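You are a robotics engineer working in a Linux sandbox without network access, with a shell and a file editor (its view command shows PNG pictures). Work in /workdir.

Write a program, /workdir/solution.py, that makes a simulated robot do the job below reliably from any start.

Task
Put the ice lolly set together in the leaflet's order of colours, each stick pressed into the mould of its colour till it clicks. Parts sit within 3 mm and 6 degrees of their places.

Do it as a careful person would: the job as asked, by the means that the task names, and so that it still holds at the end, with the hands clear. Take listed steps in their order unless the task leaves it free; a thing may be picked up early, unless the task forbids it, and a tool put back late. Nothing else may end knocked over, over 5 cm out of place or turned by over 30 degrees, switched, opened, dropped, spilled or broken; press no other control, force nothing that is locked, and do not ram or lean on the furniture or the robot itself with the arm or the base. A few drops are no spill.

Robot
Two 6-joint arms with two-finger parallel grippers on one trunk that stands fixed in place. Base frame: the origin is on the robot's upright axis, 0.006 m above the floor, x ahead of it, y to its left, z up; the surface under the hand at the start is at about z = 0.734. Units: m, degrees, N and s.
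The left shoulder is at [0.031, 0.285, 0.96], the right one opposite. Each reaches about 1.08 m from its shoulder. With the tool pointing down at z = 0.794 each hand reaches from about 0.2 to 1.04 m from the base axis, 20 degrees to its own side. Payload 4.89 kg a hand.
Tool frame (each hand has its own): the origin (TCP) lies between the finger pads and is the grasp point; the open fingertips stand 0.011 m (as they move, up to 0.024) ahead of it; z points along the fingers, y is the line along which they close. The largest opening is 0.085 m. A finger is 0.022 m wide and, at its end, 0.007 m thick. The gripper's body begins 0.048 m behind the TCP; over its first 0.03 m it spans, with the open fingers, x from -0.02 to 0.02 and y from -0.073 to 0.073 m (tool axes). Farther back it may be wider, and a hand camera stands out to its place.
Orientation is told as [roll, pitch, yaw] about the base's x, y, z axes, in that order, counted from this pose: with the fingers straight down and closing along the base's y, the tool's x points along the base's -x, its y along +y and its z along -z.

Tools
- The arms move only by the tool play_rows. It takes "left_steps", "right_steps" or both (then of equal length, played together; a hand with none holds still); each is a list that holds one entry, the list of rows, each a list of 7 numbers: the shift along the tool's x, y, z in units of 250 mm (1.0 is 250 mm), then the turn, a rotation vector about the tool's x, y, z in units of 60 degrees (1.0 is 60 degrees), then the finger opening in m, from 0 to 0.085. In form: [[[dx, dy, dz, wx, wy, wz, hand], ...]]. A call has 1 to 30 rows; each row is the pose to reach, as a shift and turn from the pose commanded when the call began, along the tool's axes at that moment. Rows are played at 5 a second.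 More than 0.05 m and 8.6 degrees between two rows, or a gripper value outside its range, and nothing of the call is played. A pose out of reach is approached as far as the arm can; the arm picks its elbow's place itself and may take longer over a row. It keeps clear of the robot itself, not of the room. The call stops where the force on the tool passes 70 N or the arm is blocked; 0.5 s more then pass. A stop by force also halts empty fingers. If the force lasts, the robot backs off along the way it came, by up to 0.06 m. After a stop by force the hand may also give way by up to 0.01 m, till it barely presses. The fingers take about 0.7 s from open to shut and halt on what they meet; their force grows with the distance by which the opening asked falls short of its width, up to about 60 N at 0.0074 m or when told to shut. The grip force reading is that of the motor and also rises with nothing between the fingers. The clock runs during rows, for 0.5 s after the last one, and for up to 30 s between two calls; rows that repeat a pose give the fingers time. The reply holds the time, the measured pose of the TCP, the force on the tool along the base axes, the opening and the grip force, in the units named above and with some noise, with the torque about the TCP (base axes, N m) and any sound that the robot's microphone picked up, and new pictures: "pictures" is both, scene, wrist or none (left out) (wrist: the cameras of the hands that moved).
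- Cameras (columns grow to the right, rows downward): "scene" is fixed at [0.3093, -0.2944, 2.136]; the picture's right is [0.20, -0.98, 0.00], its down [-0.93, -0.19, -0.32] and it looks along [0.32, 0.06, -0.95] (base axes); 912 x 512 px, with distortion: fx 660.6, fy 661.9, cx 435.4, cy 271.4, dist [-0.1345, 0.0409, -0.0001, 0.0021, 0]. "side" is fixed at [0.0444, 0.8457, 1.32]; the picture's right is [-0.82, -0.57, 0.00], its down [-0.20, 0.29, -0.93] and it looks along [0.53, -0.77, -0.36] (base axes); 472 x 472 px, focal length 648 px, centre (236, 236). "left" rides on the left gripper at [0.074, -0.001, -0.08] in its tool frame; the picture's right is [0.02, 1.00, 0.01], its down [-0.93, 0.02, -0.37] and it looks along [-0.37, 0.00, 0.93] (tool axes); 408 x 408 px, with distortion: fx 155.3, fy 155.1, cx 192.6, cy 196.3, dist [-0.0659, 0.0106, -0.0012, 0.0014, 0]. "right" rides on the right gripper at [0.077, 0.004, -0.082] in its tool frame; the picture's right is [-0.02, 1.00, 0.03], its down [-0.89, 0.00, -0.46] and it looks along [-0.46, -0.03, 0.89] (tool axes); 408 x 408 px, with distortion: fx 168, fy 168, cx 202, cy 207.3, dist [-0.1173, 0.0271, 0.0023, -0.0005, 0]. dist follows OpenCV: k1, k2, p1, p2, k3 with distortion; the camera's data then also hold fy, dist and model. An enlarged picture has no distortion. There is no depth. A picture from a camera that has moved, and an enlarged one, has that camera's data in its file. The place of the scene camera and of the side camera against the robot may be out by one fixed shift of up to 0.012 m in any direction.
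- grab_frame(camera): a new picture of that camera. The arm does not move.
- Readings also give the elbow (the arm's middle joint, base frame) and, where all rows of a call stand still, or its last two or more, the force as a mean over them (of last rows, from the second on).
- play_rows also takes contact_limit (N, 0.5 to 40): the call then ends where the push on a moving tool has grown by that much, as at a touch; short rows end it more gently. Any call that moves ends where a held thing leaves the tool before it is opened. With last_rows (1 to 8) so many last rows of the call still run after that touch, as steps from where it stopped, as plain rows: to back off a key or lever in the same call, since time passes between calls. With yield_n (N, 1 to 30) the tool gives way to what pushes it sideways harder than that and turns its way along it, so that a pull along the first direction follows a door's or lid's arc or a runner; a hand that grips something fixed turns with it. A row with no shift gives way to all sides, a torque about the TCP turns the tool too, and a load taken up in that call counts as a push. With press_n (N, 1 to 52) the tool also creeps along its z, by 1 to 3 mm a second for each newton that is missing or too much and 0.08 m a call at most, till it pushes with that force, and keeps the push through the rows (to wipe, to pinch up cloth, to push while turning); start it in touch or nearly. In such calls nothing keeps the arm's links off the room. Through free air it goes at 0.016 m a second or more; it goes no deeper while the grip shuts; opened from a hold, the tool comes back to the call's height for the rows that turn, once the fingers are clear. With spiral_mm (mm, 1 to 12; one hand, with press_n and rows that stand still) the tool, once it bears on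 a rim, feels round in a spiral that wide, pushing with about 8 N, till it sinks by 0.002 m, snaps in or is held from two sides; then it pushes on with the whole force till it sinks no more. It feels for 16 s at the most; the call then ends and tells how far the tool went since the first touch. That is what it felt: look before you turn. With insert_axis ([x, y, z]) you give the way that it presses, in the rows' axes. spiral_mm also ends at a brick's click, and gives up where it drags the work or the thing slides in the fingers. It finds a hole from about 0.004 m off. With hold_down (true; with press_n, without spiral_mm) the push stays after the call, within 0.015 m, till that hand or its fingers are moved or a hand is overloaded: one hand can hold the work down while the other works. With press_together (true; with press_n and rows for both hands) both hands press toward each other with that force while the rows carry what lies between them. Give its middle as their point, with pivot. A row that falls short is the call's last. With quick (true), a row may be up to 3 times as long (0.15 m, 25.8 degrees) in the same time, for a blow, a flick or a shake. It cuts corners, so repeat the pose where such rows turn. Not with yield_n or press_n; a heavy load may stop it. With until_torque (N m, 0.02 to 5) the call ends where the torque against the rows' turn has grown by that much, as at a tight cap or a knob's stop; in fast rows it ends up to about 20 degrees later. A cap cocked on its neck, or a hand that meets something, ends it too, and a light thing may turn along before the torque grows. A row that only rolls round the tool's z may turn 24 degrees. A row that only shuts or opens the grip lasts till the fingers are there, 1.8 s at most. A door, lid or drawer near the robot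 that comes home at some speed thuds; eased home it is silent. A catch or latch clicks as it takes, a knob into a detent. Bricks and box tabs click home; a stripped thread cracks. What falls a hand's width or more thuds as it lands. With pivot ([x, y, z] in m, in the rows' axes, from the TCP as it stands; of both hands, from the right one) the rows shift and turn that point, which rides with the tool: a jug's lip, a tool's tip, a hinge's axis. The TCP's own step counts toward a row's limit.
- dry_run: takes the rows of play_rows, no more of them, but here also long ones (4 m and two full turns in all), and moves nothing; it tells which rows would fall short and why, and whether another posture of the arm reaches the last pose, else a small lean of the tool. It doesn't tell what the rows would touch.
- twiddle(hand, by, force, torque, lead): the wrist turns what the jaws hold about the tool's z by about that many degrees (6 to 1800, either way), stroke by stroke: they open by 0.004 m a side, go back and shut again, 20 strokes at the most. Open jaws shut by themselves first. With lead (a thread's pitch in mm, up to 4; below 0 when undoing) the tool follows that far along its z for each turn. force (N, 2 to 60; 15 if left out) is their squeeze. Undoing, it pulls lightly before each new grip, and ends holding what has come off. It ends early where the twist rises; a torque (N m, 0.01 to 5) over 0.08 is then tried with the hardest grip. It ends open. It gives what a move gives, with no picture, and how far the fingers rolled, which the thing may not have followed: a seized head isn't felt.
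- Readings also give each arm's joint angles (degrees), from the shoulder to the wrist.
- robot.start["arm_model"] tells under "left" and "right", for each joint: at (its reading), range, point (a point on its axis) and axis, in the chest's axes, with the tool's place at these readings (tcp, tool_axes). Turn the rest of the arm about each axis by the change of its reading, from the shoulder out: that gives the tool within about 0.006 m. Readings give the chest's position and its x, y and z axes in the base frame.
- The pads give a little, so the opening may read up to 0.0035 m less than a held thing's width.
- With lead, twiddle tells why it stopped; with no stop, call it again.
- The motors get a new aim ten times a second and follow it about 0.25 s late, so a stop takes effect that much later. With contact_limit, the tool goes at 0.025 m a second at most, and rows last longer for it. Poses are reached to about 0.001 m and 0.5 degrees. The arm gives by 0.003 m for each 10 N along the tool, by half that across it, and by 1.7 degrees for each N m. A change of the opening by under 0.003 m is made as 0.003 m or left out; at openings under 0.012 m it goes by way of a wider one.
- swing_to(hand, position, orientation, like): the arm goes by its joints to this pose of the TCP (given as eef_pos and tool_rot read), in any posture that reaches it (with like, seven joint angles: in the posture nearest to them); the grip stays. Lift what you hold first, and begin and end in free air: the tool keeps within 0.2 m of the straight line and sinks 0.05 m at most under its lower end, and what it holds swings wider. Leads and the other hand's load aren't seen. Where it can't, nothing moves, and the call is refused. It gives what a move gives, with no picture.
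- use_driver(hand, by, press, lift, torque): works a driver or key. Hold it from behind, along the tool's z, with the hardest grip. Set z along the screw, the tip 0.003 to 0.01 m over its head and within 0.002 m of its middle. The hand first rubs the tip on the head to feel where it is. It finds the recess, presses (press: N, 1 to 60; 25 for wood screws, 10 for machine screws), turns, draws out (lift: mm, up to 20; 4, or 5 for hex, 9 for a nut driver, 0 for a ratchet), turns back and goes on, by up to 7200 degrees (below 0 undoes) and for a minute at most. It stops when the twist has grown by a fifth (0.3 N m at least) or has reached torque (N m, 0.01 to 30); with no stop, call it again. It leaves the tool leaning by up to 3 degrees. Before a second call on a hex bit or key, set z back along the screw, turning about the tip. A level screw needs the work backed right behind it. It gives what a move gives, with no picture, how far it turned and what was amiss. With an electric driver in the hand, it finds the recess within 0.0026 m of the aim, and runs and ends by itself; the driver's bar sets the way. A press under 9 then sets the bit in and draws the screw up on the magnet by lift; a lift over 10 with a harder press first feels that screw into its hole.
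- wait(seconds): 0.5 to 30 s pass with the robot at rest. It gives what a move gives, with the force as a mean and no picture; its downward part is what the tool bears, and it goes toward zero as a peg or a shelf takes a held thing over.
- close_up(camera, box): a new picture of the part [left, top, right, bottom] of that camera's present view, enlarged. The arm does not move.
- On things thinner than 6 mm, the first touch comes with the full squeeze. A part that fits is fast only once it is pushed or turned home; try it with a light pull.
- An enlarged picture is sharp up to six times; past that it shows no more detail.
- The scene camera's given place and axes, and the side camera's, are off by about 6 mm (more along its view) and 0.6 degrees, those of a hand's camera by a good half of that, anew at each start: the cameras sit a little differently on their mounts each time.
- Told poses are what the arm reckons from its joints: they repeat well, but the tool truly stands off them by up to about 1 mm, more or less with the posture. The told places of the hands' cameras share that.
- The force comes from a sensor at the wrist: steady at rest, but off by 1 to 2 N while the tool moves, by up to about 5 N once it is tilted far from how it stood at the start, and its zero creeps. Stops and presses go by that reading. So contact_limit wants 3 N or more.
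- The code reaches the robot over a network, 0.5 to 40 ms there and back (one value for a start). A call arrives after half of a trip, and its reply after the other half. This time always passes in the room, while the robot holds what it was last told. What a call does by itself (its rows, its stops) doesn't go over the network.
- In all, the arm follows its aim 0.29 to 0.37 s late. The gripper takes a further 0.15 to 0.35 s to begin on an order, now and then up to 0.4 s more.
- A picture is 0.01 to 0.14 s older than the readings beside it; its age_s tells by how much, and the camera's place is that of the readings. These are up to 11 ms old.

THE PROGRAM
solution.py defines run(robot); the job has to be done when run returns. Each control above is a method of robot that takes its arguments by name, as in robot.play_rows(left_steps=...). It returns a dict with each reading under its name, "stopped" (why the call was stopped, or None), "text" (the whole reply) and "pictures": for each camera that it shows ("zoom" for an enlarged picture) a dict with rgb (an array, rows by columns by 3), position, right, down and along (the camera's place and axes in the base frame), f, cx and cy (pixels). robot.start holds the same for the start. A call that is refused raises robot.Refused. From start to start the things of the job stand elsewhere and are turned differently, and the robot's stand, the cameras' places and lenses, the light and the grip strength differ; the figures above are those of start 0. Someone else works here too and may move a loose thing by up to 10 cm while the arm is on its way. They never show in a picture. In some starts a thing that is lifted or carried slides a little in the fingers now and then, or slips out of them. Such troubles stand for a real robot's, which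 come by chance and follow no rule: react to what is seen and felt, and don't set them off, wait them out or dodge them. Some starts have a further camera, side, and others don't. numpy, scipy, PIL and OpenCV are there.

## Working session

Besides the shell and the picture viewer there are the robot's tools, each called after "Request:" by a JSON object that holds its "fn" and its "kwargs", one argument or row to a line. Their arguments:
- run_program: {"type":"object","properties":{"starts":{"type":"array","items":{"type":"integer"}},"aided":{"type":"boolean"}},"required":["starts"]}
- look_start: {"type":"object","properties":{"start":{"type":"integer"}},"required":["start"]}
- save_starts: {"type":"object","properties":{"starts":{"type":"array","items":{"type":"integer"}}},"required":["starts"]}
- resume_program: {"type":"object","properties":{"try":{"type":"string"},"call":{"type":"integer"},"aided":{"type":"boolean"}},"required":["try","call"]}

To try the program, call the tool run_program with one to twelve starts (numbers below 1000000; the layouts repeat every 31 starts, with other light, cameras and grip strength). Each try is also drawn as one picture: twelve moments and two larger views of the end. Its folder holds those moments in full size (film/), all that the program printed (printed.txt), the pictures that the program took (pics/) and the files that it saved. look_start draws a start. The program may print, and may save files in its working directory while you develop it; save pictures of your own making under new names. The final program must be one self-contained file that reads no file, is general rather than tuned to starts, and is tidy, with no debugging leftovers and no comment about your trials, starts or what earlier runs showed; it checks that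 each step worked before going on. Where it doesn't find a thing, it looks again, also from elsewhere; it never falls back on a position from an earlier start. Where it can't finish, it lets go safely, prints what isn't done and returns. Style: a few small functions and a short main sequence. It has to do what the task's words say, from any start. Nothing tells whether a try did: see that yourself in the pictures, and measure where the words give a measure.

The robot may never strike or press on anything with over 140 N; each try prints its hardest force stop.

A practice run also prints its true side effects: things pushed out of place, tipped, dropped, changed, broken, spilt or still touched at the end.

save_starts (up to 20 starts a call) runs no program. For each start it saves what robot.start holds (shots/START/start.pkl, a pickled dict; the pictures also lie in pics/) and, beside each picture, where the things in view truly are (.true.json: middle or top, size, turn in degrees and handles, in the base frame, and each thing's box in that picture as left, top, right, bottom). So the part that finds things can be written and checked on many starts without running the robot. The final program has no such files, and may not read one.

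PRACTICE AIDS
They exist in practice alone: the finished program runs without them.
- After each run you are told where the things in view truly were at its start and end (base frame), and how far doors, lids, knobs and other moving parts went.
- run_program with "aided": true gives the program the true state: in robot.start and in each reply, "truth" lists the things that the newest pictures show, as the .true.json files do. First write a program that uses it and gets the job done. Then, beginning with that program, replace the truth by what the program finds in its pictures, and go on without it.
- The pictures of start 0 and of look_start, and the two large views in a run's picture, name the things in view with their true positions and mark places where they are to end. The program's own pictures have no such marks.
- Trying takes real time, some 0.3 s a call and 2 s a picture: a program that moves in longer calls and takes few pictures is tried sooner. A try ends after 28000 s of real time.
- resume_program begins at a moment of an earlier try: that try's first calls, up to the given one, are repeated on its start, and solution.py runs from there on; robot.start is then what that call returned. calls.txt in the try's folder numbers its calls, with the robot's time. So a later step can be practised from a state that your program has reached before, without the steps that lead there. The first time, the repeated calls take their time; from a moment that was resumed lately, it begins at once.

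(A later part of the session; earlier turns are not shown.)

```bash
cd /workdir && cat src/40_bench.py
```

```text
# ---------------------------------------------------------------- finding things on the table

FIXTURES = {"rack": "grey", "mould board": "grey", "leaflet": "grey", "stand": "pale blue", "stick board": "grey"}

# The tilts and rolls in which parts come to rest on a flat top, and those of parts that lean on something.
RESTS = {"mould": [(0, 0), (86, 0), (86, 90)],
         "stick": [(0, 0), (104, 0), (75, 0), (112, 90), (65, 90), (100, 45), (100, -45)]}
ODD_RESTS = [(180, 0), *itertools.product((22, 45, 68, 90, 112, 135), (0, 45, 90, -45))]

# How far above its seat a part hovers, below which height it is on its way in, and the forces that press it.
HOVER = {"rack": 0.03, "mould": 0.08, "stick": 0.065}
ENTRY = {"rack": 0.004, "mould": 0.044, "stick": 0.042}
PUSHES = {"rack": [10], "mould": [10, 25], "stick": [25, 34, 43, 52]}


def spun(thing, yaw):
    return thing.at(pose(thing.middle) @ turn("z", yaw) @ pose(-thing.middle) @ thing.place)


def resting(thing, attitude, spot):
    """A thing in an attitude, set down on a spot."""
    thing = thing.at(attitude)
    return thing.at(pose(spot - np.r_[thing.middle[:2], thing.points[:, 2].min()]) @ attitude)


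def best_of(results):
    return max(results, key=lambda result: result[0], default=(0, None))


def varied(results, count):
    """The best few among ranked guesses that clearly differ from each other."""
    chosen = []
    for _, guess in results:
        if len(chosen) < count and all(abs(guess.points - other.points).max() > 0.02 for other in chosen):
            chosen.append(guess)
    return chosen


def upright(thing):
    return thing.place[2, 2] > 0.97


def along_ray(view, point, height):
    """The point at a height that a view shows in the same place as the given one."""
    return view.eye + (point - view.eye) * (height - view.eye[2]) / (point[2] - view.eye[2])


def distinct(view, part, thing):
    """Whether a part found in a view neither runs through a known thing nor is that thing itself."""
    solid = part.points[part.shape.points[:, 2] >= 0.05 * upright(part)]
    middle = along_ray(view, part.middle, thing.middle[2]) if thing.kind == part.kind else part.middle
    return thing.gap(solid) > -8 * MM and norm(middle - thing.middle) > 0.012


def colour_gaps(view, part, others):
    """How far the colour that a part shows is from each of the six; under 1 it may be the same."""
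    rgb = view.colours(part.outward(part.shape.inner[view.visible(part, others)]))
    hue, saturation, glare = view.camera.tones(rgb)
    weights = (1.1 - glare) * (saturation * rgb.max(2)) ** 2 + 1e-9
    mean = np.average(np.exp(1j * np.radians(hue - 8 * glare)), weights=weights)
    pale = abs(mean) < 0.6 or np.median(saturation) < 0.2
    return {colour: abs(hue_gap(np.angle(mean, deg=True), reference)) / (20 if HUES[colour] < 60 else 40) + pale
            for colour, reference in view.camera.hues.items()}


def refine(part, view, others):
    """The best fit of a part from its pose, from that tilted and from its mirror image, with its score."""
    axes, ray = part.place[:3, :3], unit(part.middle - view.eye)
    starts = [axes]
    if not upright(part):
        starts += [axes @ turn(axis, angle)[:3, :3] for axis in "xyz" for angle in (-12, 12)]
        starts += [(np.eye(3) - 2 * np.outer(ray, ray)) @ axes * (-1, 1, 1)]
    results = []
    for start in starts:
        trial = part.at(pose(part.middle, start) @ pose(-part.size * part.shape.middle))
        freedom = movable([trial], 4, (3, 3, 8) if upright(part) else 15)
        results.append((fit([trial], view, [freedom], others, (4, 3, 2, 2, 1.5, 1.5, 1, 1))[0], trial))
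    return best_of(results)


def settle(view, guess, others, reach, size_doubt=0):
    """Fit a large thing to a close-up from a rough guess. Gives the score, the thing and its matches."""
    nearby = search(view, [spun(guess, yaw) for yaw in range(-4, 5)], reach, 2 * MM, others)
    thing = best_of(nearby)[1] or guess.at(guess.place)
    freedoms = [movable([thing], (20, 20, 4 * (thing.kind == "rack")), 4 if thing.kind == "leaflet" else (0, 0, 4)),
                movable([thing], 0, 2 * (thing.kind == "rack")), resizable([thing], size_doubt)]
    score, matches = fit([thing], view, freedoms, others, (7, 5, 4, 3, 2, 1.5, 1.5))
    return score, thing, matches


def balance(view, board):
    """Set the white balance of a view's camera from the grey top of a board."""
    top = MM * np.array([(x, y, 46) for x in range(-110, 111, 10) for y in (-55, 0, 55)])
    grey = np.median(view.colours(board.outward(top))[0], 0) + 1e-3
    view.camera.gains = grey.mean() / grey


def facing(view, stand):
    """The stand, turned so that the side with the dark stripe and lettering is its front."""
    lettering = MM * np.array([(x, y, 14) for x in range(-42, 43) for y in (-43, -38, -36, -34)])
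    return max([stand, spun(stand, 180)], key=lambda turned: view.colours(turned.outward(lettering)).mean(2).std())


def read_order(camera, leaflet):
    """The colours, with their hues, from left to right in the leaflet's view from above; or None."""
    cell = 0.5 * MM
    panel = leaflet.place @ shift(0.151 * leaflet.size, 0.063 * leaflet.size)
    image = camera.look(panel[:3, 3], 0.08).flat(panel, 0.06 * leaflet.size, 0.02, cell * leaflet.size)
    hue, saturation, _ = camera.tones(cv2.blur(image, (10, 20)))
    columns = np.arange(30, 90)[:, None] + round(12 * MM / cell) * np.arange(6)
    vivid = saturation[:, columns].mean(2)
    row, first = np.unravel_index(vivid.argmax(), vivid.shape)
    hue, saturation = hue[row, columns[first]], saturation[row, columns[first]]
    off = abs(hue_gap(hue[:, None], np.array(list(HUES.values()))))
    patches, colours = linear_sum_assignment(off ** 2)
    if off[patches, colours].max() < 35 and saturation.min() > 0.2:
        return {list(HUES)[k]: shade for k, shade in zip(colours, hue)}
    return None


class Bench:
    """Where the things on the table were last seen, and which of them are put together."""

    def __init__(self, level):
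        self.level, self.size, self.size_doubt = level, None, 0.03
        self.things, self.built, self.order = {}, [], None

    def besides(self, *things):
        return [thing for thing in self.things.values() if thing not in things]

    def obstacles(self, *but):
        return self.besides(*but) + [Thing("table", shift(z=self.level))]

    def assembly(self):
        return [self.things["stand"], *self.built]

    def seat(self, part):
        """The pose in which a part belongs, the nearer way round."""
        if part.kind == "rack":
            bearer, x, z = "stand", 0, POST_TOP
        elif part.kind == "mould":
            bearer, x, z = "rack", SLOTS[list(self.order).index(part.colour)], RACK_TOP - COLLAR
        else:
            bearer, x, z = f"{part.colour} mould", 0, MOULD_TOP - GUARD
        seat = self.things[bearer].place @ pose(np.array([x, 0, z]) * MM * self.size)
        return seat @ turn("z", 180 * (seat[:3, 0] @ part.place[:3, 0] < 0))

    def offset(self, part):
        """How far a part's top is from where it would be on its seat, in the seat's axes."""
        seat, top = self.seat(part), (0, 0, part.shape.highs[:, 2].max())
        return (part.outward(top) - part.at(seat).outward(top)) @ seat[:3, :3]

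    def entered(self, part):
        x, y, z = self.offset(part)
        return abs(x) < 0.008 and abs(y) < 0.013 and -0.015 < z < ENTRY[part.kind] and upright(part)

    def centre_of(self, view):
        return along_ray(view, view.eye + view.place[:3, 2], self.level)

    def locate(self, view, guess, others, reach):
        """Fit a large thing to a close-up from a rough guess, with its score. The rack may lie aslant."""
        def laid(height, yaw=0, pitch=0, roll=0):
            heading = np.degrees(np.arctan2(guess.place[1, 0], guess.place[0, 0]))
            spot = along_ray(view, guess.middle, self.level + height)
            return resting(guess, turn("z", heading + yaw) @ turn("y", pitch) @ turn("x", roll), spot)

        results = [settle(view, guess, others, reach, self.size_doubt)]
        if guess.kind == "rack" and not self.size_doubt:
            results.append(settle(view, laid(0), others, reach))
            if best_of(results)[0] < 0.7:
                aslant = itertools.product((0, 0.015, 0.045, 0.085), (-4, 0, 4), range(-20, 21, 4), range(-60, 61, 15))
                guesses = [rack for rack in itertools.starmap(laid, aslant)
                           if rack.place[:3, 2] @ unit(view.eye - rack.middle) > 0.6]
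                results += [settle(view, rough, others, 0.004)
                            for _, rough in search(view, guesses, reach, 2 * MM, others)[:8]]
        return best_of(results)[:2]

    def find_fixture(self, overview, kind):
        """Search a whole picture for a large thing. Gives it with a close-up of it, if it is found."""
        spot = pose(self.centre_of(overview)) @ shift(z=0.02 * (kind == "rack"))
        if kind == "leaflet":
            guesses = [Thing(kind, spot @ shift(0.15) @ turn("z", yaw) @ turn("x", 60), 1, FIXTURES[kind])
                       for yaw in range(-126, -53, 3)]
        else:
            guesses = [Thing(kind, spot @ turn("z", yaw), size, FIXTURES[kind])
                       for yaw in range(0, 360 if "board" in kind else 180, 4)
                       for size in ([self.size] if self.size else np.arange(0.91, 1.11, 0.03))]
        others = self.besides(self.things.get(kind), *self.built * (kind == "stand"))
        results = [(0, None, None)]
        for guess in varied(search(overview, guesses, 0.55, 5 * MM, taken=others * (kind != "rack")), 6):
            if best_of(results)[0] < (0.75 if kind == "rack" else 0.6):
                view = overview.camera.look(guess.middle, guess.shape.radius + 0.03)
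                results += [(*self.locate(view, spun(guess, flip), others, 0.046), view)
                            for flip in ([0, 180] if kind == "stick board" else [0])]
        score, thing, view = best_of(results)
        return score > 0.45 and len(view.visible(thing)) > 120 and (facing(view, thing) if kind == "stand" else thing, view)

    def spots(self, overview, colours):
        """Places where something of a part's size and of one of the colours may be, the likeliest first."""
        cell, centre = 4 * MM, self.centre_of(overview) + (0, 0, 0.03)
        image = overview.flat(pose(centre), 0.6, 0.8, cell)
        busy = ramp(cv2.GaussianBlur(np.sqrt(norm(edge_field(image), axis=2)), (0, 0), 4), 0.01, 0.035)
        disc = cv2.getStructuringElement(cv2.MORPH_ELLIPSE, (19, 19))
        peaks = []
        for colour in colours:
            alike = cv2.GaussianBlur(overview.camera.likeness(image, colour), (0, 0), 1.5)
            table = np.percentile(alike[125:275, 75:200], 70)
            alike = cv2.morphologyEx(ramp(alike, table, 1.01), cv2.MORPH_TOPHAT, disc) * busy
            while alike.max() > 0.05:
                row, column = np.unravel_index(alike.argmax(), alike.shape)
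                peaks.append((alike.max(), centre + (column * cell - 0.6, row * cell - 0.8, 0), colour))
                cv2.circle(alike, (int(column), int(row)), 10, 0, -1)
        return [peak[1:] for peak in sorted(peaks, key=lambda peak: -peak[0]) if 0.25 < peak[1][0] < 1.22]

    def lodged(self, part):
        """A part as it would sit, straight or cocked, had it dropped into any of the six seats."""
        rim, shoulder = (MOULD_TOP - COLLAR, GUARD) if part.kind == "stick" else (0, COLLAR)
        return [part.at(self.things["stand"].place @ pose(np.array([x, 0, POST_TOP + RACK_TOP + rim + up]) * MM * self.size)
                        @ turn("x", tilt) @ shift(z=-shoulder * MM * self.size))
                for x in SLOTS for up, tilt in ((2, 0), (10, 0), (25, 0), (4, -10), (4, 10)) if self.built]

    def recognise(self, view, spot, sought, rests, others):
        """The best fit of a part near a spot, on the table or on what stands there, with its score."""
        tops = [(thing, thing.points[:, 2].max()) for thing in others]
        levels = [top for thing, top in tops if thing.gap(along_ray(view, spot, top)[None]) < 3 * MM]
        guesses = [part for part in self.lodged(sought) if norm(along_ray(view, spot, part.middle[2]) - part.middle) < 0.04]
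        for level in [self.level + 3 * MM] + levels:
            ground = along_ray(view, spot, level + 0.03) - (0, 0, 0.03)
            laid = [resting(sought, turn("y", tilt) @ turn("z", roll), ground) for tilt, roll in rests]
            turned = [spun(part, yaw) for part in laid for yaw in range(0, 180 if upright(part) else 360, 10)]
            ranked = [part for _, part in search(view, turned, 0.05, 1.5 * MM, others)]
            guesses += ranked[:10] + [*filter(upright, ranked[10:])][:2]
        results = []
        for part in guesses:
            score, _ = fit([part], view, [movable([part], (6, 6, 3), (3, 3, 8) if upright(part) else 12)], others)
            if all(distinct(view, part, thing) for thing in others):
                results.append((score, part))
        score, part = best_of(results)
        return refine(part, view, others) if score > 0.35 else (0, None)

    def find_parts(self, overview):
        """Search a whole picture for the parts that are not known."""
        wanted = {kind: [colour for colour in HUES if f"{colour} {kind}" not in self.things] for kind in RESTS}
        found, others, looks = {kind: [] for kind in RESTS}, self.besides(), 0
        for spot, colour in self.spots(overview, sorted({*wanted["mould"], *wanted["stick"]})):
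            if looks > 30 or all(sum(f[0] > 0.7 for f in found[kind]) >= len(wanted[kind]) for kind in RESTS):
                break
            around = along_ray(overview, spot, self.level) + 8 * MM * np.array(ring(2, 2, 0))
            known = [thing for thing in others if thing.kind in (*RESTS, "leaflet") and thing not in self.built]
            if not any(thing.hides(around, overview.eye).any() for thing in known):
                view, looks = overview.camera.look(spot, 0.09), looks + 1
                sought = [Thing(kind, np.eye(4), self.size, colour) for kind in RESTS if wanted[kind]]
                results = [self.recognise(view, spot, part, RESTS[part.kind], others) for part in sought]
                if 0 < best_of(results)[0] < 0.65:
                    results += [self.recognise(view, spot, part, ODD_RESTS, others) for part in sought]
                score, part = best_of(results)
                if score > 0.55:
                    gaps = colour_gaps(view, part, others)
                    if any(gaps[colour] < 1 for colour in wanted[part.kind]):
                        found[part.kind].append((score, part, gaps))
                        others.append(part)
        for kind in RESTS:
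            self.name_parts(found[kind], wanted[kind])

    def name_parts(self, found, colours):
        """Share out the colours among the parts found."""
        costs = [[min(gaps[colour], 2) ** 2 - 5 * score for colour in colours] for score, _, gaps in found]
        for row, column in zip(*linear_sum_assignment(np.reshape(costs, (len(found), len(colours))))):
            _, part, gaps = found[row]
            if gaps[colours[column]] < 1:
                part.colour = colours[column]
                self.things[str(part)] = part

    def move_stand(self, place):
        """The stand is seen at a new pose, and with it all that is built on it."""
        motion = place @ inv(self.things["stand"].place)
        for thing in self.assembly():
            thing.place = motion @ thing.place

    def follow_stand(self, view, reach=0.015):
        """Update the pose of the assembly from a view; False if it is not near where it was."""
        others = self.besides(*self.assembly())
        trials = [thing.at(thing.place) for thing in self.assembly()]
        lead = trials[min(1, len(self.built))]
        _, rough = best_of(search(view, [spun(lead, yaw) for yaw in (0, -2, 2)], reach, 1.5 * MM,
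                                  others + trials[2:]))
        results = []
        for motion in [np.eye(4)] + ([rough.place @ inv(lead.place)] if rough else []):
            moved = [trial.at(motion @ trial.place) for trial in trials]
            score, _ = fit(moved, view, [movable(moved, (5, 5, 1), (0, 0, 3))], others, (3, 2, 2, 1.5, 1.5, 1.2))
            results.append((score, moved[0]))
        score, stand = best_of(results)
        if score > 0.45:
            self.move_stand(stand.place)
        return score > 0.45

    def follow(self, camera, thing):
        """Update the pose of a loose thing from a close-up; False if it is not near where it was."""
        view, others = camera.look(thing.middle, thing.shape.radius + 0.02), self.besides(thing)
        if thing.kind == "stand":
            return self.follow_stand(view)
        if thing.kind in FIXTURES:
            score, found = self.locate(view, thing, others, 0.03)
        else:
            rough = search(view, [spun(thing, yaw) for yaw in (0, -8, 8)], 0.015, MM, others)[:1]
            lodged = [guess for guess in self.lodged(thing) if norm(guess.middle - thing.middle) < 0.015]
            results = [refine(guess, view, others) for guess in [thing, *lodged] + [r[1] for r in rough]]
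            if camera.arm and best_of(results)[0] < 0.68:
                results.append(self.recognise(view, thing.middle, thing, RESTS[thing.kind] + ODD_RESTS, others))
            score, found = best_of(results)
            score *= score > 0.55 and colour_gaps(view, found, others)[thing.colour] < 1.2
        if score > 0.45:
            height = found.middle[2] + max(0, self.level - found.points[:, 2].min())
            thing.place = pose(along_ray(view, found.middle, height) - found.middle) @ found.place
        return score > 0.45

    def missing(self):
        names = [*FIXTURES] + [f"{colour} {kind}" for kind in RESTS for colour in HUES]
        return [name for name in names if name not in self.things]
```

```bash
cd /workdir && ls runs/026_start48 runs/026_start48/pics | head -60; cat dev/t_fix.py; cat dev/debug.py; cat src/70_job.py
```

```text
runs/026_start48:
calls.txt
d001.jpg
d002.jpg
d003.jpg
d004.jpg
d005.jpg
d006.jpg
d007.jpg
d008.jpg
d009.jpg
d010.jpg
d011.jpg
d012.jpg
d013.jpg
d014.jpg
d015.jpg
d016.jpg
film
film.png
log.txt
pics
printed.txt
solution.py

runs/026_start48/pics:
000_left.json
000_left.png
000_right.json
000_right.png
000_scene.json
000_scene.png
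000_side.json
000_side.png
004_zoom.json
004_zoom.png
005_zoom.json
005_zoom.png
006_zoom.json
006_zoom.png
007_zoom.json
007_zoom.png
008_zoom.json
008_zoom.png
009_zoom.json
009_zoom.png
010_zoom.json
010_zoom.png
011_zoom.json
011_zoom.png
012_zoom.json
012_zoom.png
013_zoom.json
013_zoom.png
014_zoom.json
014_zoom.png
017_zoom.json
017_zoom.png
018_zoom.json
018_zoom.png
from t_pads import *
import time
for s in (5,1,2,3,4,6,7,12):
    b0,_=load(sorted(glob.glob(f'runs/018_start{s}/bench*'))[0])
    cl=[int(l.split()[0]) for l in open(f'runs/018_start{s}/calls.txt') if 'close_up' in l]
    cam=Camera.__new__(Camera); cam.error,cam.gains,cam.hues,cam.arm=np.eye(4),np.ones(3),dict(HUES),None
    ov=View(cam,pic('018',s,cl[0])); cu=View(cam,pic('018',s,cl[1])); n=[]
    cam.look=lambda p,r:(n.append(p),cu)[1]
    b=Bench(.74); t0=time.time(); r=b.find_fixture(ov,'rack')
    print(s,len(n),round(time.time()-t0,1),r and ((r[0].middle-b0.things['rack'].middle)*1000,round(r[0].size,3),round(b0.size,3),round(settle(cu,r[0],[],.004)[0],2)),[(p-b0.things['rack'].middle)*1000 for p in n])
    if s==5: cv2.imwrite('v/a.jpg',np.vstack([over(cu,[r[0]],1),over(ov,[r[0]],1)]))


# ================= debugging hooks (dev only)
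import re, os, pickle, time, traceback
np.set_printoptions(precision=1, suppress=True, linewidth=200)
DBG = dict(n=0, t=0, truth=[], calls=0, last=None)
import builtins
def log(*a):
    with open('log.txt', 'a') as f: builtins.print(f"[{DBG['t']:.0f} #{DBG['calls']}]", *a, file=f)
def print(*a):
    log('!!', *a)
    if a[0].startswith(('Not done', 'The set', 'Trace')): builtins.print(a[0][-600:])
def shot(view, things, others, text):
    k = 1.5 if view.raw.shape[1] < 500 else 1
    im = cv2.resize(np.uint8(view.raw * 255), None, fx=k, fy=k, interpolation=cv2.INTER_CUBIC)
    for t in things:
        sh = view.visible(t, [o for o in [*things, *others] if o is not t])
        for p in (view.project(t.outward(t.shape.points[sh])) + .5) * k - .5:
            cv2.circle(im, (int(p[0] * 16), int(p[1] * 16)), 10, (255, 0, 255) if t.colour not in ('purple', 'red') else (0, 255, 255), -1, cv2.LINE_AA, 4)
    if k == 1: im = im[:, 150:-150].copy()
    DBG['n'] += 1; text = f"{DBG['n']} {view.camera.name} {text}"
    cv2.putText(im, text, (3, 16), 0, 0.55, (0, 0, 0), 3); cv2.putText(im, text, (3, 16), 0, 0.55, (255, 255, 255), 1)
    cv2.imwrite(f"d{DBG['n']:03d}.jpg", im[..., ::-1]); return f"d{DBG['n']}"
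def terr(t):
    c = [x for x in DBG['truth'] if x['name'].endswith(t.kind)]
    if not c: return ''
    x = min(c, key=lambda x: norm(x['centre'] - t.middle))
    return f"err {(t.middle - x['centre']) * 1000} tilt {np.degrees(np.arccos(min(1, t.place[2, 2]))):.0f}/{x['tilt']}"
class Spy:
    def __init__(s, r): s.r = r; s.start = r.start; s.Refused = r.Refused
    def __getattr__(s, n):
        def f(**k):
            o = getattr(s.r, n)(**k); DBG['calls'] += 1; DBG['t'] = o.get('time', DBG['t']); DBG['last'] = o
            if o.get('truth'): DBG['truth'] = o['truth']
            if n == 'play_rows':
                side = 'left' if 'left_steps' in k else 'right'; F = np.array(o[side + '_wrist_force'])
                if o['stopped'] or o.get('heard') or norm(F) > 9 or 'press_n' in k:
                    log('  .', side, {a: b for a, b in k.items() if a in ('press_n', 'contact_limit')}, np.array(o[side + '_eef_pos']) * 1000, 'F', F, 'g', o[side + '_grip_width'], re.sub(r"stopped in row (\d+).*?: (the )?", r"r\1 ", o["stopped"] or "")[:26], o.get('heard') or '')
            return o
        return f
def wrap(owner, name, after=None, before=None):
    g = globals() if owner is None else None
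    f = g[name] if g else getattr(owner, name)
    def w(*a, **k):
        s = before(*a) if before else None
        r = f(*a, **k)
        if after: after(r, s, *a)
        return r
    if g: g[name] = w
    else: setattr(owner, name, w)
def desc(g): return f"{'top' if g.top else 'low'} w{g.width * 1000:.0f} skew {g.skew} lean {slant(g.hold):.0f} cost {g.cost:.1f}"
wrap(Camera, 'close_up', lambda r, s, *a: DBG.update(view=r, best=0))
wrap(None, 'fit', lambda r, s, *a: DBG.update(best=max(DBG['best'], r[0]), fit=r[0]))
wrap(None, 'adjust', lambda r, s, f, reaches, m: reaches[0] > 50 and log('cal', [(x.view.camera.name[0], x.thing.kind[:7], round(float(agreement([x], .0015)), 2)) for x in m(0)]))
wrap(Bench, 'find_fixture', lambda r, s, b, ov, kind: log('fixture', kind, bool(r), round(DBG['best'], 2), r and shot(DBG['view'], [r[0]], [], kind)))
wrap(Bench, 'name_parts', lambda r, s, b, found, cols: found and log('found', [(str(p), round(float(sc), 2), round(float(g[p.colour]), 1)) for sc, p, g in found]))
wrap(Bench, 'follow', lambda r, s, b, cam, t: (cam.arm or not r) and log('follow', cam.name, t, bool(r), round(DBG['best'], 2), 'moved', (t.middle - s) * 1000, terr(t), shot(DBG['view'], [t], b.besides(t), f'follow {t}')), lambda b, cam, t: t.middle)
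wrap(Bench, 'follow_stand', lambda r, s, b, v: log(' stand', bool(r), round(DBG['best'], 2), 'moved', (b.things['stand'].middle - s) * 1000, shot(v, b.assembly(), b.besides(*b.assembly()), 'stand')), lambda b, v: b.things['stand'].middle)
wrap(None, 'plan_pick', lambda r, s, b, arms, p, sh: log('plan', p, r[0].side, desc(r[1]), 'slant %.0f' % slant(p.place @ r[1].hold), 'room', np.array(finger_room(p.place @ r[1].hold, r[1].width, b.obstacles())) * (1, 1000), '%.1fs' % (time.process_time() - s)), lambda *a: time.process_time())
wrap(None, 'plan_hand_over', lambda r, s, b, g, t: log('hand over', desc(r[0]), 'slants %.0f %.0f' % (slant(r[1] @ g.grasp.hold), slant(r[1] @ r[0].hold)), '%.1fs' % (time.process_time() - s)), lambda *a: time.process_time())
wrap(Job, 'look_at_held', lambda r, s, j, arm: log(' held', round(DBG['best'], 2), 'slid', twist_of(inv(arm.grasp.hold) @ s) * ([1000] * 3 + [57.3] * 3), terr(arm.part), shot(DBG['view'], [arm.part], j.bench.besides(arm.part), 'held')), lambda j, arm: arm.grasp.hold)
wrap(Job, 'grip', lambda r, s, j, arm, p, g: log(' gripped %.1f/%.1f' % (arm.width * 1000, g.width * 1000)), lambda j, arm, p, g: j.other(arm).part and log(' taker sees', round(DBG['best'], 2), twist_of(inv(p.place) @ j.other(arm).place @ inv(j.other(arm).grasp.hold)) * ([1000] * 3 + [57.3] * 3), terr(p), shot(DBG['view'], [p], [gripper(j.other(arm).place, j.other(arm).width)], 'taker')))
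wrap(Arm, 'feel', lambda r, s, arm, *a: arm.part and log(' feel', r, JOB[0].bench.offset(arm.part) * 1000))
wrap(Job, 'press', lambda r, s, j, arm, *a: log(' press', arm.part.clicked, j.bench.offset(arm.part) * 1000))
wrap(Bench, 'offset', lambda r, s, *a: DBG.update(off=r))
wrap(Job, 'seen_seated', lambda r, s, j, cam, p: log('SEATED' if r else 'NOT SEATED', p, round(DBG['fit'], 2), DBG['off'] * 1000, terr(p), shot(DBG['view'], [p], j.bench.besides(p), 'seated')))
JOB = []
wrap(Job, '__init__', lambda r, s, j, *a: JOB.append(j))
def dump(j, name): pickle.dump(dict(level=j.bench.level, size=j.bench.size, order=j.bench.order, built=[str(t) for t in j.bench.built], things={k: (t.kind, t.place, t.size, t.colour) for k, t in j.bench.things.items()}, cams={c.name: (c.error, c.gains, c.mount) for c in [j.scene] + [a.camera for a in j.arms]}), open(name, 'wb'))
wrap(Job, 'survey', lambda r, s, j, *a: (log('surveyed, missing', j.bench.missing(), 'level %.4f size %.4f' % (j.bench.level, j.bench.size)), dump(j, f"bench{DBG['calls']:04d}.pkl")))
plain_run = run
def run(robot):
    try: plain_run(Spy(robot))
    except Exception: print(traceback.format_exc())
    log('cpu', time.process_time())
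wrap(None, 'plan_lift', lambda r, s, *a: r.any() and log(' lift aside', r * 1000))
wrap(Job, 'set_down', lambda r, s, *a: log(' set down'))
def e3(t):
    c = [x['centre'] for x in DBG['truth'] if x['name'].endswith(t.kind)]
    return min([(t.middle - x) * 1000 for x in c], key=norm) if c else np.zeros(3)
wrap(Job, 'sight_seat', lambda r, s, j, arm: r and arm.part.kind == 'stick' and log(' align', (e3(arm.part) - e3(j.bench.things[arm.part.colour + ' mould'])) @ j.bench.seat(arm.part)[:3, :3]))
# ---------------------------------------------------------------- the job

class Job:
    def __init__(self, robot):
        self.arms = [Arm(robot, side) for side in MIRRORS]
        self.scene, self.bench = Camera(robot, "scene"), Bench(level=0.74)
        self.shunned = []

    def other(self, arm):
        return self.arms[arm is self.arms[0]]

    def obstacles(self, arm):
        return self.bench.obstacles() + [gripper(self.other(arm).place, self.other(arm).width)]

    def move(self, arm, goal):
        arm.travel(goal, self.obstacles(arm))

    def park(self, *arms):
        for arm in arms:
            self.move(arm, arm.home)

    # ------------------------------------------------------------ looking

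    def aim(self, arm, point, away, roll=0):
        """Bring an open hand's camera to look down at a point from a distance."""
        self.park(self.other(arm))
        toward = point - MIRRORS[arm.side][:3, :3] @ SHOULDER
        heading, sight = np.degrees(np.arctan2(toward[1], toward[0])), (arm.camera.mount @ shift(z=away))[:3, 3]
        for lean in range(0, 60, 5):
            place = pose(point) @ turn("z", heading) @ turn("y", -lean) @ turn("z", roll) @ DOWN @ pose(-sight)
            if strain(arm.side, place) < 0.5 and clearance(gripper(place, WIDE_OPEN), self.obstacles(arm), 0.02) > 0.015:
                arm.opening = WIDE_OPEN
                return self.move(arm, place)
        raise Trouble(f"the {arm.side} camera can't be brought to look there")

    def overviews(self):
        """Whole pictures of the table: from the scene camera, then from the hands."""
        yield self.scene.overview()
        for arm, (x, y) in itertools.product(self.arms, [(0.85, 0.15), (0.6, 0.15), (0.8, 0.55)]):
            self.aim(arm, np.array([x, y * MIRRORS[arm.side][1, 1], self.bench.level]), 0.45)
            yield arm.camera.overview()

    def find_fixtures(self):
        """Find the large things that are not known. Gives their matches."""
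        bench, matches = self.bench, []
        for overview in self.overviews():
            for kind in [kind for kind in FIXTURES if kind not in bench.things]:
                if found := bench.find_fixture(overview, kind):
                    thing, view = found
                    bench.things[kind], bench.size = thing, bench.size or thing.size
                    matches += settle(view, thing, bench.besides(thing), 0.004, 0.01)[2]
                    if "board" in kind:
                        balance(view, thing)
            if all(kind in bench.things for kind in FIXTURES):
                return matches
        raise Trouble(f"the {bench.missing()[0]} is not to be seen")

    def sight_pads(self, arm):
        """The score and matches of a hand's own finger pads, whose place is known, in its camera."""
        view = arm.camera.look(apply(arm.place, np.array([0, 0, -0.008])), 0.07)
        view.fingers = []
        known = Thing("pads", arm.place, shape=Shape(pads(arm.width / MM), spacing=1.0))
        score, matches = best_of(fit([trial], view, [movable([trial], 5, 0.5, view.place)], [], (1.5, 1, 1, 0.7, 0.7))
                                 for trial in scan(view, known, 0.013))
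        return score, [found._replace(thing=known) for found in matches or ()]

    def calibrate(self):
        """Find the large things in all cameras, and so the cameras' errors, the table and the set's size."""
        bench = self.bench = Bench(self.bench.level)
        self.park(*self.arms)
        matches, freedoms = self.find_fixtures(), [mounting(self.scene, 15, 1)]
        for arm, own in zip(self.arms, (["mould board", "rack"], ["stick board"])):
            sightings = []
            for kinds, roll in ((own, 0), (["stand"], -45), (["stand"], 45)):
                middle = bench.things[kinds[0]].middle
                self.aim(arm, middle, 0.33, roll)
                view = arm.camera.look(middle, 0.21)
                for thing in map(bench.things.get, kinds):
                    _, seen, _ = settle(view, thing, bench.besides(thing), 0.05, 0.05)
                    matches += fit([seen], view, [movable([seen], 10, 2), resizable([seen], 0.03)], [])[1]
                    if "board" in thing.kind:
                        balance(view, seen)
                freedoms.append(standpoint(view, 0.6, 0.1))
                sightings.append(self.sight_pads(arm))
            matches += best_of(sightings)[1]
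            freedoms.append(mounting(arm.camera, 4, 0.5))
        matches = [m._replace(thing=bench.things.get(m.thing.kind, m.thing)) for m in matches]
        leaflet, kit = bench.things["leaflet"], bench.besides(bench.things["leaflet"])
        for thing in kit:
            thing.size = bench.size
        freedoms += [movable([thing], (40, 40, 0), (0, 0, 5)) for thing in bench.besides()]
        freedoms += [movable([bench.things["rack"]], (0, 0, 4), 2), movable(bench.besides(), (0, 0, 20), 0),
                     resizable(kit, 0.03), resizable([leaflet], 0.03), movable([leaflet], 0, 3)]
        adjust(freedoms, (60, 40, 20, 10, 5, 3, 2, 1.5, 1, 1), lambda reach: matches)
        if any(agreement([found], 1.5 * MM) < (0.25 if "board" in found.thing.kind else 0.42) for found in matches):
            raise Trouble("the cameras disagree about where things stand")
        bench.level, bench.size, bench.size_doubt = bench.things["stand"].place[2, 3], kit[0].size, 0

    def read_leaflet(self):
        """Read the order of the colours, with the scene camera or else with a hand's."""
        bench, arm = self.bench, self.arms[1]
        bench.order = read_order(self.scene, bench.things["leaflet"])
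        if not bench.order:
            self.aim(arm, bench.things["leaflet"].outward((0.15, 0.06, 0)), 0.35)
            bench.order = read_order(arm.camera, bench.things["leaflet"])
            self.park(arm)
        if not bench.order:
            raise Trouble("the leaflet can't be read")
        for camera in [self.scene] + [arm.camera for arm in self.arms]:
            camera.hues = bench.order

    def survey(self, needed):
        """With the hands out of the way, check on all things and search for those that are gone."""
        bench = self.bench
        self.park(*self.arms)
        for thing in bench.besides(*bench.built):
            if not bench.follow(self.scene, thing):
                if thing.kind == "stand":
                    self.find_assembly(self.overviews())
                else:
                    del bench.things[str(thing)]
        self.find_fixtures()
        self.park(*self.arms)
        if not bench.order:
            self.read_leaflet()
        for overview in self.overviews() if bench.missing() else ():
            bench.find_parts(overview)
            if needed in bench.things:
                break
        if needed not in bench.things:
            raise Trouble(f"the {needed} is not to be seen")

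    def find_again(self, name):
        """Search for a part anew, unless it is in its seat, and see from close by how it lies."""
        bench = self.bench
        if name in bench.things and not bench.entered(bench.things[name]):
            del bench.things[name]
        self.survey(name)
        part = bench.things[name]
        arm = self.arms[int(part.middle[1] < 0)]
        self.aim(arm, part.middle, 0.25)
        bench.follow(arm.camera, part)

    def find_assembly(self, overviews):
        """Find the stand, with what is built on it, after it was moved."""
        bench, before, lead = self.bench, self.bench.things["stand"].place, self.bench.assembly()[:2][-1]
        for overview in overviews:
            for guess in varied(search(overview, [spun(lead, yaw) for yaw in range(-60, 61, 3)], 0.2, 3 * MM), 4):
                bench.move_stand(guess.place @ inv(lead.place) @ before)
                if bench.follow(overview.camera, bench.things["stand"]):
                    return
                bench.move_stand(before)
        raise Trouble("the stand is not to be seen")

    def look_at_held(self, arm):
        """See how the held part sits between the fingers, unless they hide it."""
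        def trial(slip, roll, doubt):
            seen = part.at(slip @ part.place @ turn("z", roll))
            freedoms = [movable([seen], (doubt, 0.4, doubt), (1.5, 2.5 * doubt, 1.5), pivot),
                        movable([seen], 0, (0, 0, arm.grasp.skew / 3), seen.place)]
            return fit([seen], view, freedoms, self.bench.besides(part))[0], seen

        part, rolls = arm.part, {0, arm.grasp.skew}
        view = arm.camera.look(part.middle, part.shape.radius + 0.01)
        pivot = arm.place @ shift(z=fingertip(arm.width) - 0.01)
        score, seen = best_of(trial(np.eye(4), roll, 0.6) for roll in rolls)
        if score < 0.75:
            slides = [shift(z=-sag) for sag in (0, 0.005, 0.01)] + [pose(x * pivot[:3, 0]) for x in (-0.005, 0.005)]
            slipped = best_of(trial(slide @ pivot @ turn("y", angle) @ inv(pivot), roll, 2)
                              for slide in slides for angle in range(-30, 31, 10) for roll in rolls)
            score, seen = best_of([(score, seen), (slipped[0] - 0.1, slipped[1])])
        if score > 0.4:
            part.place, arm.grasp = seen.place, arm.grasp._replace(hold=inv(seen.place) @ arm.place)

    # ------------------------------------------------------------ handling

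    def approach(self, arm, place):
        """Bring the open hand to where it sees what it is to grip at a pose."""
        for back in (0.07, 0.09, 0.11, 0.14, 0.18):
            if clearance(gripper(place @ shift(z=-back), WIDE_OPEN), self.obstacles(arm), 0.016) > 0.015:
                break
        if clearance(gripper(arm.place, WIDE_OPEN), self.obstacles(arm), 0.01) < 5 * MM:
            arm.slide(arm.place @ shift(z=-0.05))
        arm.opening = WIDE_OPEN
        self.move(arm, place @ shift(z=-back))
        if arm.width < WIDE_OPEN - 5 * MM:
            arm.play([arm.place] * 3)

    def grip(self, arm, part, grasp):
        place = part.place @ grasp.hold
        arm.opening = grasp.width + 2 * finger_room(place, grasp.width, self.obstacles(arm))[1]
        arm.trace(arm.line(place @ shift(z=-distance(place, arm.place))))
        if arm.width > arm.opening + 4 * MM:
            arm.play([arm.place] * 2)
        arm.slide(place @ shift(z=-0.035))
        if arm.feel(place, 6) and distance(place, arm.place) > 2.5 * MM:
            arm.slide(arm.place @ shift(z=-0.06))
            raise Trouble(f"the fingers met something on the way to the {part}")
        arm.close_on(part, grasp)

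    def pick(self, part):
        """Take a part up from where it lies. Gives the arm that holds it."""
        arm, grasp = plan_pick(self.bench, self.arms, part, self.shunned)
        for _ in range(3):
            self.park(self.other(arm))
            self.approach(arm, part.place @ grasp.hold)
            planned = arm, part.place @ grasp.hold
            if not self.bench.follow(arm.camera, part):
                self.shunned.append(grasp)
                raise Trouble(f"the {part} is not where it was")
            arm, grasp = plan_pick(self.bench, self.arms, part, self.shunned)
            if arm is planned[0] and rows_between(planned[1], part.place @ grasp.hold, 0.01) < 2:
                self.shunned.append(grasp)
                self.grip(arm, part, grasp)
                self.shunned.pop()
                return arm
        raise Trouble(f"the {part} looks different from each side")

    def lift(self, arm):
        aside = plan_lift(self.bench, arm)
        if aside.any():
            arm.slide(pose(aside) @ arm.place, 0.008)
        arm.slide(shift(z=0.07) @ arm.place, 0.012)

    def hand_over(self, giver):
        """Pass the held part to the other hand, which takes its other end. Gives that arm."""
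        taker, part = self.other(giver), giver.part
        grasp, place = plan_hand_over(self.bench, giver, taker)
        self.move(giver, place @ giver.grasp.hold)
        self.look_at_held(giver)
        self.approach(taker, part.place @ grasp.hold)
        view = taker.camera.look(part.middle, 0.07)
        score, seen = refine(part, view, [gripper(giver.place, giver.width)])
        if score < 0.5:
            raise Trouble(f"the {part} is not seen in the other hand")
        part.place = seen.place
        self.grip(taker, part, grasp)
        giver.let_go()
        self.park(giver)
        return taker

    def can_seat(self, arm):
        """Whether the held part is better seated as it is held than after further hand-overs."""
        cost = best_seating(self.bench, arm.side, arm.part, [arm.grasp])[0]
        best = best_seating(self.bench, arm.side, arm.part, grasps(arm.part.kind, self.bench.size))[0]
        return cost < best + 2.5 * HAND_OVER_COST or arm.part.kind == "rack"

    def hover(self, arm):
        """Bring the held part to where its seat can be seen from above."""
        part = arm.part
        _, choice = best_seating(self.bench, arm.side, part, [arm.grasp])
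        if not choice:
            raise Trouble(f"the {part} can't be seated as it is held")
        seat, aside = choice[1], 0.11 * (part.kind == "rack")
        lookouts = [seat @ shift(0, y, HOVER[part.kind] + aside / 3) @ arm.grasp.hold for y in (-aside, aside)]
        self.move(arm, min(lookouts, key=lambda place: 100 * distance(place @ arm.camera.mount, seat)
                           + 5 * distance(place, arm.home) + strain(arm.side, place)))

    def sight_seat(self, arm):
        """Look at the held part and at its seat; False if the stand is not there."""
        bench, part = self.bench, arm.part
        self.look_at_held(arm)
        view = arm.camera.look(part.at(bench.seat(part)).middle, 0.2 if part.kind == "rack" else 0.12)
        if not bench.follow_stand(view):
            return False
        if part.kind == "stick":
            mould = bench.things[f"{part.colour} mould"]
            fit([mould], view, [movable([mould], (0.5, 0.5, 0), (0, 0, 1))], bench.besides(mould), (2, 1.5, 1))
        return True

    def over_seat(self, arm, height):
        return shift(z=height) @ self.bench.seat(arm.part) @ arm.grasp.hold

    def lower(self, arm):
        """Lower the held part, circling lightly where it lands on an edge; True if it found its way in."""
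        bench, part = self.bench, arm.part
        arm.feel(self.over_seat(arm, -4 * MM), 5)
        for radius in (2.5, 4.5):
            if not bench.entered(part):
                arm.push_down(4, radius)
        if part.kind == "stick" and not part.clicked and bench.offset(part)[2] < 0.012:
            arm.push_down(4, 3.5)
        return bench.entered(part)

    def insert(self, arm):
        for _ in range(4):
            self.hover(arm)
            if self.sight_seat(arm):
                self.move(arm, self.over_seat(arm, HOVER[arm.part.kind] - 5 * MM))
                if self.lower(arm):
                    return
                arm.slide(self.over_seat(arm, HOVER[arm.part.kind]), 0.015)
            else:
                self.move(arm, pose((0.58, arm.home[1, 3], self.bench.level + 0.2)) @ DOWN)
                self.find_assembly([self.scene.overview()])
        raise Trouble(f"the {arm.part} does not go in")

    def straighten(self, arm):
        """Draw a part that sits askew in its seat back a little, and lower it straight."""
        arm.slide(self.over_seat(arm, 0.012), 0.004)
        self.sight_seat(arm)
        arm.slide(self.over_seat(arm, 0.012), 0.004)
        self.lower(arm)

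    def press(self, arm):
        """Press the held part home, harder whenever it stalls. A stick is home when it clicks."""
        def home():
            return part.clicked if part.kind == "stick" else self.bench.offset(part)[2] < 2 * MM

        part = arm.part
        if not home():
            for force in PUSHES[part.kind]:
                while not home() and arm.push_down(force) > 3 * MM:
                    pass
            arm.push_down(6)

    def clear_seat(self, part):
        """Move away the loose parts that lie where this one belongs."""
        bench = self.bench
        for other in bench.besides(part, *bench.built):
            if other.kind in RESTS and clearance(part.at(bench.seat(part)), [other], MM) < 0:
                arm = self.pick(other)
                self.lift(arm)
                self.set_down(arm)

    def put_in(self, name):
        """Take a part to its seat and make sure that it sits there."""
        bench, part = self.bench, self.bench.things[name]
        self.clear_seat(part)
        arm = self.pick(part)
        if bench.entered(part):
            self.straighten(arm)
        else:
            self.lift(arm)
            for _ in range(4):
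                if not self.can_seat(arm):
                    arm = self.hand_over(arm)
            self.insert(arm)
        self.press(arm)
        arm.let_go(finger_room(arm.place, arm.width, bench.obstacles(part))[1] / (1 + (part.kind == "rack")))
        part.place = bench.seat(part)
        bench.built.append(part)
        if not (part.clicked if part.kind == "stick" else self.seen_seated(arm.camera, part)):
            bench.built.remove(part)
            raise Trouble(f"the {part} is not home")

    def seen_seated(self, camera, part):
        bench = self.bench
        view = camera.look(part.middle, 0.2 if part.kind == "rack" else 0.1)
        if not bench.follow_stand(view):
            return False
        seat = part.place = bench.seat(part)
        score, _ = fit([part], view, [movable([part], 2, 2)], bench.besides(part))
        if score < 0.45 or norm(bench.offset(part)) > 2.5 * MM:
            return False
        twist = twist_of(inv(seat) @ part.place)
        part.place = seat @ twisted(np.r_[bench.offset(part)[:2], 0, 0, 0, twist[5]])
        return True

    def set_down(self, arm):
        """Put what a hand holds on a free spot of the table."""
        bench, part = self.bench, arm.part
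        spots = np.array([(x, y * MIRRORS[arm.side][1, 1], bench.level + 0.01)
                          for x in (0.6, 0.55, 0.5) for y in np.arange(0.05, 0.45, 0.05)])
        enough = part.shape.radius + 0.06
        spot = max(spots, key=lambda spot: min(thing.gap(spot[None], enough) for thing in bench.besides(part)))
        place = pose(spot) @ DOWN
        place = shift(z=bench.level - part.at(place @ inv(arm.grasp.hold)).points[:, 2].min()) @ place
        self.park(self.other(arm))
        self.move(arm, shift(z=0.04) @ place)
        arm.feel(shift(z=-0.01) @ place, 4)
        arm.let_go(0.012)

    def free_hands(self):
        for arm in self.arms:
            if arm.part:
                self.set_down(arm)

    def attempt(self, what, step, recover, tries):
        """Try a step, with a recovery before each further try; True once it has worked."""
        for attempt in range(tries):
            try:
                if attempt:
                    self.free_hands()
                    recover()
                step()
                return True
            except Trouble as trouble:
                print(f"{what}: {trouble}")
        return False

    def install(self, name):
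        def step():
            if name not in self.bench.things:
                self.survey(name)
            self.put_in(name)
        self.shunned = []
        return self.attempt(name, step, lambda: self.find_again(name), 6)


def run(robot):
    job = Job(robot)
    undone = ["rack"] + [f"{colour} {kind}" for kind in RESTS for colour in HUES]
    if (job.attempt("calibration", job.calibrate, lambda: None, 4)
            and job.attempt("survey", lambda: job.survey("rack"), lambda: None, 3) and job.install("rack")):
        undone.remove("rack")
        for kind, colour in itertools.product(RESTS, job.bench.order):
            if kind == "stick" and f"{colour} mould" in undone:
                continue
            if job.install(f"{colour} {kind}"):
                undone.remove(f"{colour} {kind}")
            elif not job.attempt("survey", lambda: (job.free_hands(), job.survey("stand")), lambda: None, 2):
                break
    job.attempt("letting go", lambda: (job.free_hands(), job.park(*job.arms)), lambda: None, 3)
    print("Not done: " + ", ".join(undone) if undone else "The set is put together.")
```

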